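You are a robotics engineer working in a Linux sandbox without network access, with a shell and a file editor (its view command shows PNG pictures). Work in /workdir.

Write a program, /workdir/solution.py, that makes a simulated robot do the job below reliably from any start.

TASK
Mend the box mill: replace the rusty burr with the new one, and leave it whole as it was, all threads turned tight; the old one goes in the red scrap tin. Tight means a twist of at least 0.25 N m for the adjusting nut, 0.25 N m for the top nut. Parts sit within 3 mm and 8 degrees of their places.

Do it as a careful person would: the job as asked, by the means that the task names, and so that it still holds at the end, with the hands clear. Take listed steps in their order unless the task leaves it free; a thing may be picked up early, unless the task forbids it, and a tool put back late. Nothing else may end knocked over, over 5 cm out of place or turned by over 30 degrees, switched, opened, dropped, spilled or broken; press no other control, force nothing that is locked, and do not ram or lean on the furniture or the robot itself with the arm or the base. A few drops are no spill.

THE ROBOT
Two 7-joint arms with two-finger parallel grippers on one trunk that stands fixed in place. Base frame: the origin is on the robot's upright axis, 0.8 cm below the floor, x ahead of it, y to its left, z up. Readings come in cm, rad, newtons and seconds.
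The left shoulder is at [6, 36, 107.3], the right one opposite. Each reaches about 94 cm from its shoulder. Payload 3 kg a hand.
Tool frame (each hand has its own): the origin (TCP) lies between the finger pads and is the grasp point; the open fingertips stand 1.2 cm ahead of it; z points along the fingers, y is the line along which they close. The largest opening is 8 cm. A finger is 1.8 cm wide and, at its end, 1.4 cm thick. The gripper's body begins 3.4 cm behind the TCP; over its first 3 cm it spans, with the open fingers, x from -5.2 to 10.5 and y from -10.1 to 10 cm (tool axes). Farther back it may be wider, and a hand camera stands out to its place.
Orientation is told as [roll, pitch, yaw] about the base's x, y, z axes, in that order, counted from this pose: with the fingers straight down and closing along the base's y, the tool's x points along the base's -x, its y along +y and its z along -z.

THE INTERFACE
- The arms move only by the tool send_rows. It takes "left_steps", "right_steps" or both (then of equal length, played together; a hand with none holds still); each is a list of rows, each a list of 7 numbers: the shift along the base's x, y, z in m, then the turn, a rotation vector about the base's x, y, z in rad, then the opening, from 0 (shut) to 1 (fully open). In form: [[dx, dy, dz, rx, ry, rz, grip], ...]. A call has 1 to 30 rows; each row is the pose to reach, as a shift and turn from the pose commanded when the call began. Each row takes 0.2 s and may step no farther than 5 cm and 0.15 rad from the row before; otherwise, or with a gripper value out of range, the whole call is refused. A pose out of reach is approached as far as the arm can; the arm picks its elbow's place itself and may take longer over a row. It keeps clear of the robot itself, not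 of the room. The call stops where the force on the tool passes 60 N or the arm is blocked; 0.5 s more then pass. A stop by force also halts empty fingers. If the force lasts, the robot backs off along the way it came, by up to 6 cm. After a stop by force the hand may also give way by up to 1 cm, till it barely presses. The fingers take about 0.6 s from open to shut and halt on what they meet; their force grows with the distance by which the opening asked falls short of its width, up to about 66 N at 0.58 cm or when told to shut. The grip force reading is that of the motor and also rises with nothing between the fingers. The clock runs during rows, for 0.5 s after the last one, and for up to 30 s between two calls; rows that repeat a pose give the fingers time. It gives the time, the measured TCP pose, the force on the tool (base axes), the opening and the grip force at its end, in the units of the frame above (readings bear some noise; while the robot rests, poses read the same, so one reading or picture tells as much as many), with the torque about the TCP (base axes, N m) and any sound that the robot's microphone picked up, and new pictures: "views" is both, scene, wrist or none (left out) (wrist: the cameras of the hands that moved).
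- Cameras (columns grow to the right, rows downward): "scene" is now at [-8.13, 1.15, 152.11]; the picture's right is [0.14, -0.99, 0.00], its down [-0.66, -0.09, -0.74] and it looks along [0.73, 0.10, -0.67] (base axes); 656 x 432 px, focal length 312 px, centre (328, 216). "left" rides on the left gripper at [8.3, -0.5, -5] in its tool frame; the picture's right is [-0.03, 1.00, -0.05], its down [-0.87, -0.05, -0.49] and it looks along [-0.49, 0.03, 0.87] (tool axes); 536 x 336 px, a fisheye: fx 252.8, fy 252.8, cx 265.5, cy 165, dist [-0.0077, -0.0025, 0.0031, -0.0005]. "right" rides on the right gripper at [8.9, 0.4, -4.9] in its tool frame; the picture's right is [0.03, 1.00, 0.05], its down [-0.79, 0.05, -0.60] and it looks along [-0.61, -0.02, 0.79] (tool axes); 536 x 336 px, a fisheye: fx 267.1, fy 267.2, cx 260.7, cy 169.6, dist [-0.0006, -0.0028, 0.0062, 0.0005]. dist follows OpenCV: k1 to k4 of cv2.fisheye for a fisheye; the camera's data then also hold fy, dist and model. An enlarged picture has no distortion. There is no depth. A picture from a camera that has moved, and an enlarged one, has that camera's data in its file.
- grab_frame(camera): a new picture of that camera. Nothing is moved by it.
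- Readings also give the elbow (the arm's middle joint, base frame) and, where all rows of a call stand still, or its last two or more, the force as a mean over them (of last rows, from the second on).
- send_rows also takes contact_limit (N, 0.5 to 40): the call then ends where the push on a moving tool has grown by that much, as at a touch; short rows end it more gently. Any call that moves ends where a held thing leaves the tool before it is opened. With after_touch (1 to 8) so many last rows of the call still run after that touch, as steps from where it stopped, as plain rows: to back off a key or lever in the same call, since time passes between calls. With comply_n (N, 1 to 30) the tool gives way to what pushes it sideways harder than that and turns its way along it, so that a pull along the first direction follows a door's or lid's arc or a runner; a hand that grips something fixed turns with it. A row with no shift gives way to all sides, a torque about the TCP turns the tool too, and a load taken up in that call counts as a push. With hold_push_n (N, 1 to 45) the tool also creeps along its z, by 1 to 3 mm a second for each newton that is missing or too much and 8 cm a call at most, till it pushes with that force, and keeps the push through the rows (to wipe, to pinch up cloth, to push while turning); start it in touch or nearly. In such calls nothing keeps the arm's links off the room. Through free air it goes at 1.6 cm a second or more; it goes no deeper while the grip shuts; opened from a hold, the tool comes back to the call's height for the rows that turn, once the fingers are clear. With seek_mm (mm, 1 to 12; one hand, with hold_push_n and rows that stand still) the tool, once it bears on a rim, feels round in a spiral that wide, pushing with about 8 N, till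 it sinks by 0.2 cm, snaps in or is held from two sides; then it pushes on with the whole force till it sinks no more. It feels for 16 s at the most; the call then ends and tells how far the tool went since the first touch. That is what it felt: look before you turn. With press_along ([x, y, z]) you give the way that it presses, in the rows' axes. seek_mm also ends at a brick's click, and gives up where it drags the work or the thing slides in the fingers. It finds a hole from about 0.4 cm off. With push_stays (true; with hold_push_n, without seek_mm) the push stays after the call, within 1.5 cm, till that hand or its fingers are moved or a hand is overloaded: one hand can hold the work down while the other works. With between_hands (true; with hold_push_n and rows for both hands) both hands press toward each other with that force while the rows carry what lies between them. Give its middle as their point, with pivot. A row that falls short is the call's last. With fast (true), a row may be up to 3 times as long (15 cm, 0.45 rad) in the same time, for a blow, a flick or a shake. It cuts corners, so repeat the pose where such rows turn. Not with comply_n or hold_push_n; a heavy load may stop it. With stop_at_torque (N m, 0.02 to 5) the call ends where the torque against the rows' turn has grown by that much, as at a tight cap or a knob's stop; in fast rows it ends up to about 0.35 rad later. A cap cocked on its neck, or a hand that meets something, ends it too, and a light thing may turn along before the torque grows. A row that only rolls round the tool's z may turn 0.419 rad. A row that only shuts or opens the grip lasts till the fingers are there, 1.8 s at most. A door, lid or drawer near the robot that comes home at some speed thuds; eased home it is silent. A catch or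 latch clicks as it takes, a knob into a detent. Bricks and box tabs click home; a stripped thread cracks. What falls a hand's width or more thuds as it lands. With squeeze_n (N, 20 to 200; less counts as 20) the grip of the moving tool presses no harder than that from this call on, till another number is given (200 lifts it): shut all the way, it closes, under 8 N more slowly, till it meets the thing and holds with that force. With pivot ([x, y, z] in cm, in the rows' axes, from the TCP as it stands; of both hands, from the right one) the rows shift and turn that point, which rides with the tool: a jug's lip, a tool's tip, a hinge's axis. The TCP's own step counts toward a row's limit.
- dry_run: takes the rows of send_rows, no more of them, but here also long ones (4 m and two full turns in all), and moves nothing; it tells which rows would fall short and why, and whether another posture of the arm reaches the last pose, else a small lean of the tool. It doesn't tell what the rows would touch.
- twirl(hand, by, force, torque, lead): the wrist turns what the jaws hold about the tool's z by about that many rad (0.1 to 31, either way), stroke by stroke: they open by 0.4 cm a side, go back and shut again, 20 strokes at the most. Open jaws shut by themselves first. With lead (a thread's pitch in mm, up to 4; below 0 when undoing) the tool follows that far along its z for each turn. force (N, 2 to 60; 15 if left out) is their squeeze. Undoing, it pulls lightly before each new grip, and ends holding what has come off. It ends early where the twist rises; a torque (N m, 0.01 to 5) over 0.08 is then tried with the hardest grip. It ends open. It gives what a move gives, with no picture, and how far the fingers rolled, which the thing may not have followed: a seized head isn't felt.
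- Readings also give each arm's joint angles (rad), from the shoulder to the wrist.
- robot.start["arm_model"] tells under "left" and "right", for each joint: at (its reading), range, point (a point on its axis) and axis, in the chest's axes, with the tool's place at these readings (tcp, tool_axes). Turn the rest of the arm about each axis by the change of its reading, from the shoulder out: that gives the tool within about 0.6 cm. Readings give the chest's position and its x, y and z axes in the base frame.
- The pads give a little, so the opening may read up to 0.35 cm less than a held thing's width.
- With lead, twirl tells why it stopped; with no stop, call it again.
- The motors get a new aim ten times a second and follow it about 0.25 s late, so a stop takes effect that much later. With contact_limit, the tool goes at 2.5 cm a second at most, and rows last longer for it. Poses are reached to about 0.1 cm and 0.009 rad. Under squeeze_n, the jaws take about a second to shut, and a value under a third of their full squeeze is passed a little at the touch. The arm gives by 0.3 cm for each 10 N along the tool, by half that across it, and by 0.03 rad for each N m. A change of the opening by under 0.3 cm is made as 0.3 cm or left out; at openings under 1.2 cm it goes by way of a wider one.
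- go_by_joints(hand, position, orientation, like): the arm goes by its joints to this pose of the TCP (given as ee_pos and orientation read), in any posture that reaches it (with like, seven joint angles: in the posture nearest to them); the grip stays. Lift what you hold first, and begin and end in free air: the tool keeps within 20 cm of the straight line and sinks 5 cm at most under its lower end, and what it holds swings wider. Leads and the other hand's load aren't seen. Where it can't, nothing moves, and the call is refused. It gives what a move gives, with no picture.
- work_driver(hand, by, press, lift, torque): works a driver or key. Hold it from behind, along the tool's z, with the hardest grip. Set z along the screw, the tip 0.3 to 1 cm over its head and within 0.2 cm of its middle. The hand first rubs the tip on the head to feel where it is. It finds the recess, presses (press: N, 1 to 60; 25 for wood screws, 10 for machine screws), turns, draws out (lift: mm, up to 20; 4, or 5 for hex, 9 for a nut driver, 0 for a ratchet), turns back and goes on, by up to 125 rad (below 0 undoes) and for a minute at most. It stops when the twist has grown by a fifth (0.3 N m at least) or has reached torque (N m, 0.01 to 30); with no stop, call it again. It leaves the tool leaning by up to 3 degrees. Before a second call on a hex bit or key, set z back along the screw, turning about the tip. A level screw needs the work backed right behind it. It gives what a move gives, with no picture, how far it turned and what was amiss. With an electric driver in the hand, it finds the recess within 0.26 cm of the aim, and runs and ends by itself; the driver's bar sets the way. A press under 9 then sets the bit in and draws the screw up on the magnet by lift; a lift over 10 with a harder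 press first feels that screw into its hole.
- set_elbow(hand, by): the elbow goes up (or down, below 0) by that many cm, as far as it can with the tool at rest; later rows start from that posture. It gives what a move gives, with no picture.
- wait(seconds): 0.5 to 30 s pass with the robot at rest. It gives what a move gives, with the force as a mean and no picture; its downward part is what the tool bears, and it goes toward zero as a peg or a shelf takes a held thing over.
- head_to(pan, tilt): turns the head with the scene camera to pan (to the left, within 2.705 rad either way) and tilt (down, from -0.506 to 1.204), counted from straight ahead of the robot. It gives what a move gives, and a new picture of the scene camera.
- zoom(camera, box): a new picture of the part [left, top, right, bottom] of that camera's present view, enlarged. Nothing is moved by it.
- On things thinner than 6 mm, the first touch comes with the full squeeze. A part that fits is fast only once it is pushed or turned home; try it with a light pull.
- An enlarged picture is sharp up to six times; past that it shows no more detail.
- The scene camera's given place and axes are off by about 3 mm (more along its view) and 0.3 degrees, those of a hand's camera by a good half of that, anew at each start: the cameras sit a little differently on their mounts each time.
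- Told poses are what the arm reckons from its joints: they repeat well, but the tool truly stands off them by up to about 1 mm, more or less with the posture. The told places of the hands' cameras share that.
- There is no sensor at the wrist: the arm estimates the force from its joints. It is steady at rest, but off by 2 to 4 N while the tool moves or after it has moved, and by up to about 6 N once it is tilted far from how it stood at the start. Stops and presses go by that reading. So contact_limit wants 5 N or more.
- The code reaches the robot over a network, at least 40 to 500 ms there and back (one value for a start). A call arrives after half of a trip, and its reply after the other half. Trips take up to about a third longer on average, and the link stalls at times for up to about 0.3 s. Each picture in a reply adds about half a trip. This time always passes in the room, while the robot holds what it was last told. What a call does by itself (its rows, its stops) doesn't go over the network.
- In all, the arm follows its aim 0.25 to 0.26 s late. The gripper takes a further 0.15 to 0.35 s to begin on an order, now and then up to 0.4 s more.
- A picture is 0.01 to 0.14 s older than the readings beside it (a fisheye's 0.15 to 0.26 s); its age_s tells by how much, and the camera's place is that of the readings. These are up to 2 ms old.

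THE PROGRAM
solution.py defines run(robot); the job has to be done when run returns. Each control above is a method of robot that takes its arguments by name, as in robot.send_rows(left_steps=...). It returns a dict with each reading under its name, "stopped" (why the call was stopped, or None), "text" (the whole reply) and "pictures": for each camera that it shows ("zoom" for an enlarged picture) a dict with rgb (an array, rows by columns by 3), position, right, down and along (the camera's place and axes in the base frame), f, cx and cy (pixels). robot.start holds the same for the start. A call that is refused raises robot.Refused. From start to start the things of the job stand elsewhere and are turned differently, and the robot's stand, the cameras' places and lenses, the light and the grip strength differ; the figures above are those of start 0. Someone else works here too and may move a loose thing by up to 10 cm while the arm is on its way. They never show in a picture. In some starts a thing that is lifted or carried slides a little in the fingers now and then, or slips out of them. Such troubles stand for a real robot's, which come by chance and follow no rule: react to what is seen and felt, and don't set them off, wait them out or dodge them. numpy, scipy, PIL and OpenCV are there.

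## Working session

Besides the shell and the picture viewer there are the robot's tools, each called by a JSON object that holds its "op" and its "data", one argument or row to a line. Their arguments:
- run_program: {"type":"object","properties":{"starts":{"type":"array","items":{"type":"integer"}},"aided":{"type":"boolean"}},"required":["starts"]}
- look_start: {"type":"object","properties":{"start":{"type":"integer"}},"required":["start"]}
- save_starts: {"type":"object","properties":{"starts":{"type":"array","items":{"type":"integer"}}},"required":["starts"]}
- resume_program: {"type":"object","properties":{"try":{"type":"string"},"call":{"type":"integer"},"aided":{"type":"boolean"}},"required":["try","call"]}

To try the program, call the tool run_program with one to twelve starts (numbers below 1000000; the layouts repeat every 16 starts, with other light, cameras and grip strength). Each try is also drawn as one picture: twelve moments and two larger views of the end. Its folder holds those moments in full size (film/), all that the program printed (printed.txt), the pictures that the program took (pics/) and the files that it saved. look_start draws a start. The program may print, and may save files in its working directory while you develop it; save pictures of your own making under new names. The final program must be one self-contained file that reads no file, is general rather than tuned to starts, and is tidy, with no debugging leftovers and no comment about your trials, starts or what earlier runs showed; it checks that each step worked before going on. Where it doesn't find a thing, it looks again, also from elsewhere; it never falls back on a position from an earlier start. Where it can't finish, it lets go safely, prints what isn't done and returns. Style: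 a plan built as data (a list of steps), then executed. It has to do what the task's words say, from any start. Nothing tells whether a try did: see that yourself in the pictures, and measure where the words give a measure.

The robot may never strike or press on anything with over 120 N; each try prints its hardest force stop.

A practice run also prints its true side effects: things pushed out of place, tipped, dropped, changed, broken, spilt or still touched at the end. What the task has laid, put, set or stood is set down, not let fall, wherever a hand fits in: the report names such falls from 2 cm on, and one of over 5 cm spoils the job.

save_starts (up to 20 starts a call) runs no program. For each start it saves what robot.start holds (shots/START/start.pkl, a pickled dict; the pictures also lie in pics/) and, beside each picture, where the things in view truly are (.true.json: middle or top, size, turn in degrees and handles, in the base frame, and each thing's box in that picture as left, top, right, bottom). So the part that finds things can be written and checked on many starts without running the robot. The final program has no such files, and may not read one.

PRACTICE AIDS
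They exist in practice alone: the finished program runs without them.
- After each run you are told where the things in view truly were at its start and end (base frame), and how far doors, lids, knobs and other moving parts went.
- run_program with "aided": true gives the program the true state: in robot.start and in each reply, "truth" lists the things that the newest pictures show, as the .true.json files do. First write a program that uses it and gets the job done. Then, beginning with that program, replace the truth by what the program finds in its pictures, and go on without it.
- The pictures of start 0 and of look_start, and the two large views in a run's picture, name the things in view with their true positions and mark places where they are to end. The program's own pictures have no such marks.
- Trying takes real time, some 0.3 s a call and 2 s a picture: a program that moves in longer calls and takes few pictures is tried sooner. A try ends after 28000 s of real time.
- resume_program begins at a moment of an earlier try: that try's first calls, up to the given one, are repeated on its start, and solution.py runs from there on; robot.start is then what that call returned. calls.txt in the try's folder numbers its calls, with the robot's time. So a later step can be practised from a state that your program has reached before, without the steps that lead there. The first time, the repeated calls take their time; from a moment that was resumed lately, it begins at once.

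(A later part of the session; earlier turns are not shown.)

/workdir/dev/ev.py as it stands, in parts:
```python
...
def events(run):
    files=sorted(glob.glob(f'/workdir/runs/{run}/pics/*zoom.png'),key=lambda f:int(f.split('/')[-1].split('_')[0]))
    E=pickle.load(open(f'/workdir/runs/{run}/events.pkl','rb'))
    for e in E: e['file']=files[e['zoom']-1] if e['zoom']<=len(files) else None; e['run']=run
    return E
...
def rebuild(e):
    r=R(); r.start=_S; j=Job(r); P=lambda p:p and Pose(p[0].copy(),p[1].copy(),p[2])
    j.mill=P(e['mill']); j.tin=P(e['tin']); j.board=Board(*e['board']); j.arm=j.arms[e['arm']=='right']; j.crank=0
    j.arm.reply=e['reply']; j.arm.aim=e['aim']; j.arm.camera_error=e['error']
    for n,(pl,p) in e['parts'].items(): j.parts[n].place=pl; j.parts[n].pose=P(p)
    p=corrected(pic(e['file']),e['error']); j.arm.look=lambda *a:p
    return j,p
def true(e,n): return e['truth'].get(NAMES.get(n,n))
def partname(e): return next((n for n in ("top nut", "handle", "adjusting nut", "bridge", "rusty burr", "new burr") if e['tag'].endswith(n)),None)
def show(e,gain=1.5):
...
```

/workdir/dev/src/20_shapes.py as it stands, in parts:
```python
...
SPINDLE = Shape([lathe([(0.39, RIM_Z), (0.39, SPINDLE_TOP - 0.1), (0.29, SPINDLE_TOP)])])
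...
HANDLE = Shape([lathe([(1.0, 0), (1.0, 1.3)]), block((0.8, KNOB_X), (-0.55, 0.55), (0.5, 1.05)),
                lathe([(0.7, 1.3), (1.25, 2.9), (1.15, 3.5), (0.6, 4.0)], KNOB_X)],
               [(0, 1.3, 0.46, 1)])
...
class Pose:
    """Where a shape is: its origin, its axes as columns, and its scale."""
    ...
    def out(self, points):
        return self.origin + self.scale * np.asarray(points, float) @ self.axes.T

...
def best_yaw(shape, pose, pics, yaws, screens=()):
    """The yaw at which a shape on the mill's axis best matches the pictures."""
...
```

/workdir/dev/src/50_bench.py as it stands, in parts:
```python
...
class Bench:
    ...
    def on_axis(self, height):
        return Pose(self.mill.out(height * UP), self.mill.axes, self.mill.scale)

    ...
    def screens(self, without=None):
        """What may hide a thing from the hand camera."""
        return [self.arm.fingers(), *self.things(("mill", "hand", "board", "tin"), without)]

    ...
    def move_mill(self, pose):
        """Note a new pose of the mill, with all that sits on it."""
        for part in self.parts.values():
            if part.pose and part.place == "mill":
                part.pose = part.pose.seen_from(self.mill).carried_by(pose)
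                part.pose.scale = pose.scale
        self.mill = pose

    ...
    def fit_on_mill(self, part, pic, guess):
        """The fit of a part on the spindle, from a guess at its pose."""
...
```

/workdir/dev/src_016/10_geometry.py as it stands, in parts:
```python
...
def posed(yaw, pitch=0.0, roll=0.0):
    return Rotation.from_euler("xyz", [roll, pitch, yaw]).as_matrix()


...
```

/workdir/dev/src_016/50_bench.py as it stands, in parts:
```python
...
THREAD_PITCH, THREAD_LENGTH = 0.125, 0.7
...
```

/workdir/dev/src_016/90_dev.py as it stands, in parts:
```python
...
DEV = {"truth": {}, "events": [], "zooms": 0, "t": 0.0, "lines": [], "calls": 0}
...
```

```bash
cd /workdir/dev && cat t_plan.py; cat t_search.py; cat t_near.py; cat data.py
```

```text
import sys,os,time; sys.path.insert(0,'/workdir/dev')
from data import *
for f in sorted(glob.glob('/workdir/dev/src/*.py')): exec(open(f).read())
class R: pass
for s in map(int,sys.argv[1:]):
    r=R(); r.start=start(s); T=truth(s)
    for k in (16,32,-16,-32):
        if os.path.exists(f'/workdir/shots/{s+k}'): T={**truth(s+k),**T}
    j=Job(r); z=T['wooden box mill']['foot_top_z'][0]; M=T['mill bridge']; sc=T['wooden box mill']['size'][2]/15.6
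    j.mill=Pose(at_height(M['centre'],z),posed(np.radians(M['yaw'])),sc); j.crank=0
    j.overview=r.start['pictures']['scene']; j.board=find_board(j.overview,j.mill.origin)
    j.overview={**j.overview,'rgb':j.overview['rgb']*0+100}
    j.arm=a=min(j.arms,key=lambda a:span(j.mill.origin-a.shoulder))
    for p in j.parts.values(): p.pose=j.on_axis(p.seat)
    lack=2-a.spare_reach(stance(j.mill.out(17*UP),0))
    if lack>0: j.move_mill(j.mill.moved([*(lack+1.5)*heading(a.yaw_for(j.mill.origin,-3.1)),0,0,0,0]))
    b=j.parts['new burr']; b.place='board'; b.pose=Pose(at_height(T['new burr']['centre'],z),np.eye(3),sc)
    j.tin=Pose(at_height(T['red scrap tin']['centre'],z),posed(np.radians(T['red scrap tin']['yaw'])),1)
    out=[]; t=time.time()
    for n in ('top nut','handle','adjusting nut','bridge'):
        p=j.parts[n]; a.aim=stance(j.mill.origin,j.mill_yaw(p)+(2.6 if p.round else 0))
        try: p.pose=j.free_spot(p); p.place='board'; out.append(f"{(p.pose.origin-j.mill.origin)[:2].round()}i{j.board.inset(p.pose.origin):.0f}")
        except Trouble as e: out.append('NONE')
    print(s,a.name[0],round(lack,1),*out,'burr',(b.pose.origin-j.mill.origin)[:2].round(),fmt(j.best_grasp(b,b.pose,j.obstacles(b))),[round(float(j.best_grasp(p,p.pose,j.obstacles(p))[0]),1) for p in list(j.parts.values())[:4]],round(time.time()-t,1))
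    im=np.full((300,420,3),255,np.uint8); c=j.board.middle
    px=lambda P:np.c_[210-(np.atleast_2d(P)[:,1]-c[1])*5.5,150-(np.atleast_2d(P)[:,0]-c[0])*5.5].astype(np.int32)
    cv2.polylines(im,[px(j.board.corners(0))],True,(150,100,0),1)
    for u,v in px(j.obstacles()): cv2.circle(im,(int(u),int(v)),2,(0,0,0),-1)
    cv2.polylines(im,[px(np.array([a.shoulder+78.9*heading(t) for t in np.linspace(-1.5,1.5,80)]))],False,(255,0,0),1)
    IM=globals().setdefault('IM',[]); IM.append(im)
sheet(IM,4,300,labels=sys.argv[1:])
from ev import *
from multiprocessing import Pool
def one(a):
    run,k=a; E=events(run); e=E[k]; n=partname(e); t=true(e,n); j,p=rebuild(e); DEV['job']=j; DEV['truth']=e['truth']; part=j.parts[n]; c=np.array(t['centre'])
    if not 70<c[2]<j.board.middle[2]+3: return
    t0=time.time(); sp=j.likely_spots(part,p); t1=time.time()-t0
    sc=sorted([float(x.split()[0]) for x in DEV['lines'][-1].split('|')[1].replace('[ ','[').split('[')[1:]],reverse=True)
    rank=[i for i,s in enumerate(sp) if span(s-c)<1.5]
    out=f"{run[-2:]} {n[:5]} tilt {t['tilt']} in {j.board.inset(c):.0f} seen {int(in_picture(p,project(p,c),5))} rank {rank} {sc} {t1:.0f}s"
    j,p=rebuild(E[k+1]); DEV['job']=j; t0=time.time()
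    pose=j.fit_on_board(j.parts[n],p,c+[.7,-.6,0],2.4,part.ways_to_lie())
    return out+' || '+DEV['lines'][-1].split(n)[1].split('true')[0]+DEV['lines'][-1].split('|')[1]+f" {time.time()-t0:.0f}s"
jobs=[(r,k) for r in [f'021_start{s}' for s in (2,5,7,9,12,14,15,17)] for k,e in enumerate(events(r)) if e['tag'].startswith('wide')]
for o in sorted(filter(None,Pool(4).map(one,jobs)),key=lambda o:o[3:14]): print(o)
from ev import *
from multiprocessing import Pool
def one(a):
    run,k=a; e=events(run)[k]; n=partname(e); t=true(e,n); j,p=rebuild(e); DEV['job']=j; DEV['truth']=e['truth']; part=j.parts[n]; c=np.array(t['centre'])
    if not 70<c[2]<j.board.middle[2]+3 or not in_picture(p,project(p,c),60): return
    if not part.round and e['tag'].startswith('close'): return
    W=part.ways_to_lie(); r=[]
    for ways in ([W[:1],W[1:]] if part.round else [[posed(np.radians(t['yaw']+3))]]):
        j.fit_on_board(part,p,c+[.4,-.3,0],1.5,ways); l=DEV['lines'][-1]
        r+=[float(l.split('sup ')[1].split()[0]),span(Pose(*DEV['events'][-1]['fit']).out(part.middle)-c),float(l.split('|')[1].split()[0])]
    return n,t['tilt']>10,run[:3]+run[9:],k,np.round(r,2)
runs=[os.path.basename(r) for r in sorted(glob.glob('../runs/016*')+glob.glob('../runs/021*'))]
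jobs=[(r,k) for r in runs for k,e in enumerate(events(r)) if e['tag'].startswith(('on board','close'))]
O=list(filter(None,Pool(2).map(one,jobs)))
for n in sorted({o[0] for o in O}):
    A=np.array([o[4] for o in O if o[0]==n and not o[1]])
    if len(A): print(n,len(A),'upright: median',np.median(A,0),'min',A.min(0),'max',A.max(0))
    for o in O:
        if o[0]==n and (o[1] or o[4][0]<.5 or o[4][1]>.2 or len(o[4])>3 and o[4][3]>o[4][0]-.05): print('   ',*o[1:])
import json,glob,pickle,numpy as np,cv2
def pic(f):
    d=json.load(open(f[:-4]+'.json')); d={k:(np.array(v) if isinstance(v,list) else v) for k,v in d.items()}
    d['rgb']=cv2.imread(f)[:,:,::-1].copy(); return d
def zooms(run): return [pic(f) for f in sorted(glob.glob(f'/workdir/runs/{run}/pics/*zoom.png'),key=lambda f:int(f.split('/')[-1].split('_')[0]))]
def truth(s):
    th={}
    for c in ('scene','right','left'):
        for t in json.load(open(f'/workdir/shots/{s}/pics/000_{c}.true.json'))['things']:
            if 'centre' in t and 'size' in t: th[t['name']]=t
    return th
def start(s): return pickle.load(open(f'/workdir/shots/{s}/start.pkl','rb'))
def sheet(ims,cols,w,out='/workdir/pics/m.png',labels=None):
    ims=[cv2.resize(np.ascontiguousarray(i),None,fx=w/max(i.shape[:2]),fy=w/max(i.shape[:2]),interpolation=cv2.INTER_AREA) for i in ims]
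    h=max(i.shape[0] for i in ims); M=np.zeros((h*((len(ims)+cols-1)//cols),w*cols,3),np.uint8)
    for k,i in enumerate(ims):
        if i.ndim==2: i=np.dstack([i]*3)
        i=np.ascontiguousarray(i.clip(0,255).astype(np.uint8))
        if labels: cv2.putText(i,str(labels[k]),(2,12),0,.42,(0,255,255),1)
        M[k//cols*h:k//cols*h+i.shape[0],k%cols*w:k%cols*w+i.shape[1]]=i[:,:w]
    cv2.imwrite(out,M[:,:,::-1])
def draw(G,pic,items,screens=(),gain=1.4):
    im=(pic['rgb']*gain).clip(0,255).astype(np.uint8).copy()
    for sh,po in items:
        p,_=G['outline'](sh,po,pic,screens)
        for u,v in G['project'](pic,po.out(p)): cv2.circle(im,(int(round((u-.5)*8)),int(round((v-.5)*8))),6,(0,255,0),-1,cv2.LINE_AA,3)
    return im
```

```bash
cd /workdir/dev && cat > t_seat.py <<'E'
from ev import *
from multiprocessing import Pool
ORDER=["rusty burr","new burr","bridge","adjusting nut","handle","top nut"]
def one(a):
    run,k=a; e=events(run)[k]; j,p=rebuild(e); DEV['job']=j; DEV['truth']=e['truth']; out=[]
    if not e['fit']: return out
    j.move_mill(Pose(*e['fit']))
    if any(q.place=='hand' for q in j.parts.values()) and 0: return out
    on=[n for n in ORDER if j.parts[n].place=='mill']
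    top=on[-1] if on else None
    nxt=[ORDER[max(2,ORDER.index(top)+1)]] if top and top!='top nut' else ([] if top else ORDER[:2])
    held=any(q.place=='hand' for q in j.parts.values())
    for n in ([top] if top else [])+nxt:
        part=j.parts[n]; t=true(e,n)
        if (part.lean>0)!=(e['aim'][4]>0.3): continue
        if n==top and held: continue
        g=j.on_axis(part.seat+THREAD_LENGTH*part.threaded)
        if n==top and part.threaded: g.origin[2]=t['foot_top_z'][0]
        if n=='handle':
            g=Pose(j.on_axis(part.seat+.12).origin,posed(0,.12),j.mill.scale); y0=np.radians(t['yaw']) if n==top else e['aim'][3]
            g.axes=posed(best_yaw(HANDLE,g,[p],y0+np.arange(-.8,.81,.03),j.screens(part)),.12)
        sc=[(SPINDLE,j.mill),*j.screens(part if n==top else None)]
        j.screens=lambda *a:sc[1:]
        f=j.fit_on_mill(part,p,g); del j.screens
        out.append((n,n==top,held,round(f.support,2),round(f.pose.origin[2]-g.origin[2],2),run,k))
    return out
runs=[os.path.basename(r) for r in sorted(glob.glob('../runs/016*')+glob.glob('../runs/015*'))]
jobs=[(r,k) for r in runs for k,e in enumerate(events(r)) if e['tag']=='mill']
O=sum(Pool(2).map(one,jobs),[])
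for key in sorted({o[:3] for o in O}):
    A=[o for o in O if o[:3]==key]
    print(key,'sup',np.sort([o[3] for o in A]),'dz',np.percentile([o[4] for o in A],[0,10,50,90,100]))
E
time python3 t_seat.py
```

```text
('adjusting nut', False, False) sup [0.12 0.15 0.16 0.16 0.17 0.17 0.18 0.19 0.19 0.21 0.21 0.24 0.27 0.27 0.28 0.29 0.31] dz [-0.31 -0.22  0.02  0.2   0.3 ]
('adjusting nut', False, True) sup [0.17 0.21 0.26 0.26 0.26 0.27 0.29 0.32] dz [-0.05  0.06  0.13  0.2   0.21]
('adjusting nut', True, False) sup [0.51 0.52 0.52 0.59 0.6  0.64 0.65 0.66 0.67 0.69 0.69 0.7  0.72 0.72 0.73 0.74 0.74 0.75 0.76 0.76 0.76 0.76 0.76 0.76 0.76 0.76 0.77 0.77 0.77 0.78 0.78 0.79 0.79 0.79 0.8  0.81 0.85 0.85] dz [-0.1  -0.07  0.01  0.06  0.13]
('bridge', False, True) sup [0.   0.   0.   0.   0.   0.   0.   0.21] dz [0.   0.   0.   0.05 0.18]
('bridge', True, False) sup [0.59 0.64 0.65 0.65 0.65 0.68 0.71 0.71 0.72 0.72 0.72 0.73 0.76 0.76 0.77 0.8  0.8 ] dz [-0.14 -0.11 -0.07 -0.03 -0.02]
('handle', False, False) sup [0.1  0.11 0.11 0.12 0.13 0.13 0.14 0.14 0.14 0.14 0.14 0.16 0.16 0.17 0.17 0.17 0.18 0.18 0.18 0.19 0.19 0.19 0.2  0.21 0.21 0.21 0.21 0.21 0.21 0.22 0.22 0.24 0.24 0.24 0.24 0.25 0.26 0.29] dz [-0.42 -0.15  0.12  0.23  0.27]
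('handle', False, True) sup [0.12 0.17 0.18 0.2  0.22 0.25 0.26] dz [0.11 0.12 0.35 0.42 0.51]
('handle', True, False) sup [0.4  0.41 0.43 0.48 0.48 0.49 0.5  0.5  0.51 0.52 0.53 0.53 0.54 0.54 0.54 0.55 0.57 0.57 0.58 0.58 0.59 0.6  0.6  0.6  0.61 0.61 0.62 0.66 0.68] dz [-0.18 -0.17 -0.14 -0.09 -0.07]
('new burr', False, True) sup [0.06 0.09 0.09 0.12 0.13 0.17 0.19 0.24] dz [-0.17 -0.16 -0.08 -0.03  0.01]
('new burr', True, False) sup [0.36 0.38 0.42 0.42 0.47 0.48 0.51 0.67] dz [-0.05 -0.04  0.01  0.14  0.15]
('rusty burr', False, True) sup [0.06 0.09 0.09 0.12 0.13 0.17 0.19 0.24] dz [-0.17 -0.16 -0.08 -0.03  0.01]
('rusty burr', True, False) sup [0.14 0.23 0.28 0.29 0.3  0.3  0.33 0.38 0.38] dz [0.05 0.07 0.08 0.12 0.12]
('top nut', False, False) sup [0.22 0.23 0.23 0.25 0.25 0.26 0.27 0.28 0.28 0.28 0.29 0.3  0.31 0.32 0.33 0.33 0.34 0.34 0.35 0.36 0.36 0.37 0.38 0.39 0.39 0.39 0.39 0.4  0.41] dz [-0.29 -0.17 -0.11  0.12  0.27]
('top nut', False, True) sup [0.16 0.19 0.24 0.24 0.25 0.25 0.25 0.43] dz [-0.23 -0.22 -0.09  0.08  0.19]
('top nut', True, False) sup [0.38 0.39 0.46 0.47 0.48 0.48 0.48 0.51 0.51 0.51 0.52 0.52 0.52 0.53 0.53 0.53 0.54 0.54 0.54 0.54 0.55 0.55 0.55 0.55 0.56 0.56 0.56 0.56 0.57 0.59 0.59 0.59 0.6  0.6  0.61 0.62 0.64 0.64 0.64
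 0.64 0.64 0.66 0.66 0.66 0.67 0.67 0.67] dz [-0.13 -0.05  0.03  0.06  0.11]
real	0m13.803s
user	0m26.063s
sys	0m0.589s
```

```bash
cd /workdir && grep -h "] pull" runs/016_*/log.txt runs/021_*/log.txt | sed 's/.*pull \(...\).*| /\1 /' | tr '\n' ';'; echo; for k in entry rest "set down"; do echo "$k:"; grep -h "] $k" runs/016_*/log.txt runs/015*/log.txt | sed "s/.*$k \(...\).*| /\1 /" | sort | awk '{a[$1]=a[$1]" "$2} END{for(k in a) print k,a[k]}'; done; grep -h "] stands" runs/016_*/log.txt runs/021*/log.txt | sed 's/.*| //' | sort -n | head -5 | tr '\n' ' '
```

```text
top -0.3 -1.2;adj 0.3 -1.4;top 1.9 1.2;adj 1.5 1.3;top 0.9 -8.6;top 0.9 -1.5;adj -0.1 -11.0;adj -0.1 -3.4;top 2.8 -8.8;top 2.8 -0.5;adj 2.6 -9.4;adj 2.6 -2.1;top -1.6 -1.3;adj -0.5 -7.1;adj -0.5 -1.9;top -0.7 -11.3;top -0.7 -0.8;adj 1.0 -10.9;adj 1.0 -1.2;top 0.6 -0.9;adj 1.0 -0.7;top -0.1 -1.8;adj 0.5 -1.3;top 0.8 -0.1;adj 1.5 -1.9;top 1.9 -7.6;top 1.9 -0.5;adj 2.1 -8.2;adj 2.1 -2.7;top 2.3 0.2;adj 1.6 -0.9;top 1.4 -1.3;adj 0.7 -1.7;top 0.9 -1.1;adj -0.4 -2.6;top 1.6 -0.1;adj 0.5 -0.7;top 0.4 -1.5;adj 5.1 -1.6;adj 5.1 -1.9;adj 5.1 -1.0;adj 5.1 -2.2;adj 5.1 -2.1;adj 5.1 -1.3;top 2.7 0.7;adj 2.4 -0.1;
entry:
adj  0.03 0.04 0.05 0.06 0.09 0.1 0.12 0.37
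new  0.01 0.04 0.04 0.06 0.06 0.06 0.06 0.07
bri  0.04 0.05 0.05 0.05 0.07 0.08 0.08 0.09
top  0.09 0.22 0.3 0.33 0.33 0.35 0.35 0.62
han  0.03 0.03 0.05 0.05 0.13 0.19 0.22
rest:
adj  -0.0 -0.01 -0.04 0.02 0.04 0.17 0.18 0.2
new  -0.05 0.0 0.03 0.06 0.07 0.07 0.08 0.3
bri  -0.0 -0.01 -0.02 -0.05 -0.06 -0.07 0.01 0.04
top  -0.03 -0.13 0.03 0.1 0.11 0.11 0.16
han  -0.01 -0.05 -0.08 -0.21 -0.24 0.03 0.07
set down:
adj  -0.02 -0.04 -0.05 -0.06 -0.07 -0.08 -0.09 -0.11 0.05 0.06
new  -0.02 0.03 0.03
bri  -0.01 -0.03 -0.06 -0.06 -0.1 0.0 0.02 0.03 0.04
rus  -0.04 -0.05 -0.05 -0.12 -0.13 0.0 0.02 0.06 0.1
top  -0.01 -0.03 -0.06 -0.06 0.01 0.11 0.15 0.18 0.18
han  -0.04 -0.04 -0.05 -0.06 -0.1 -0.11 -0.19 -0.26 0.14
0.66 0.76 0.76 0.79 0.79 
```

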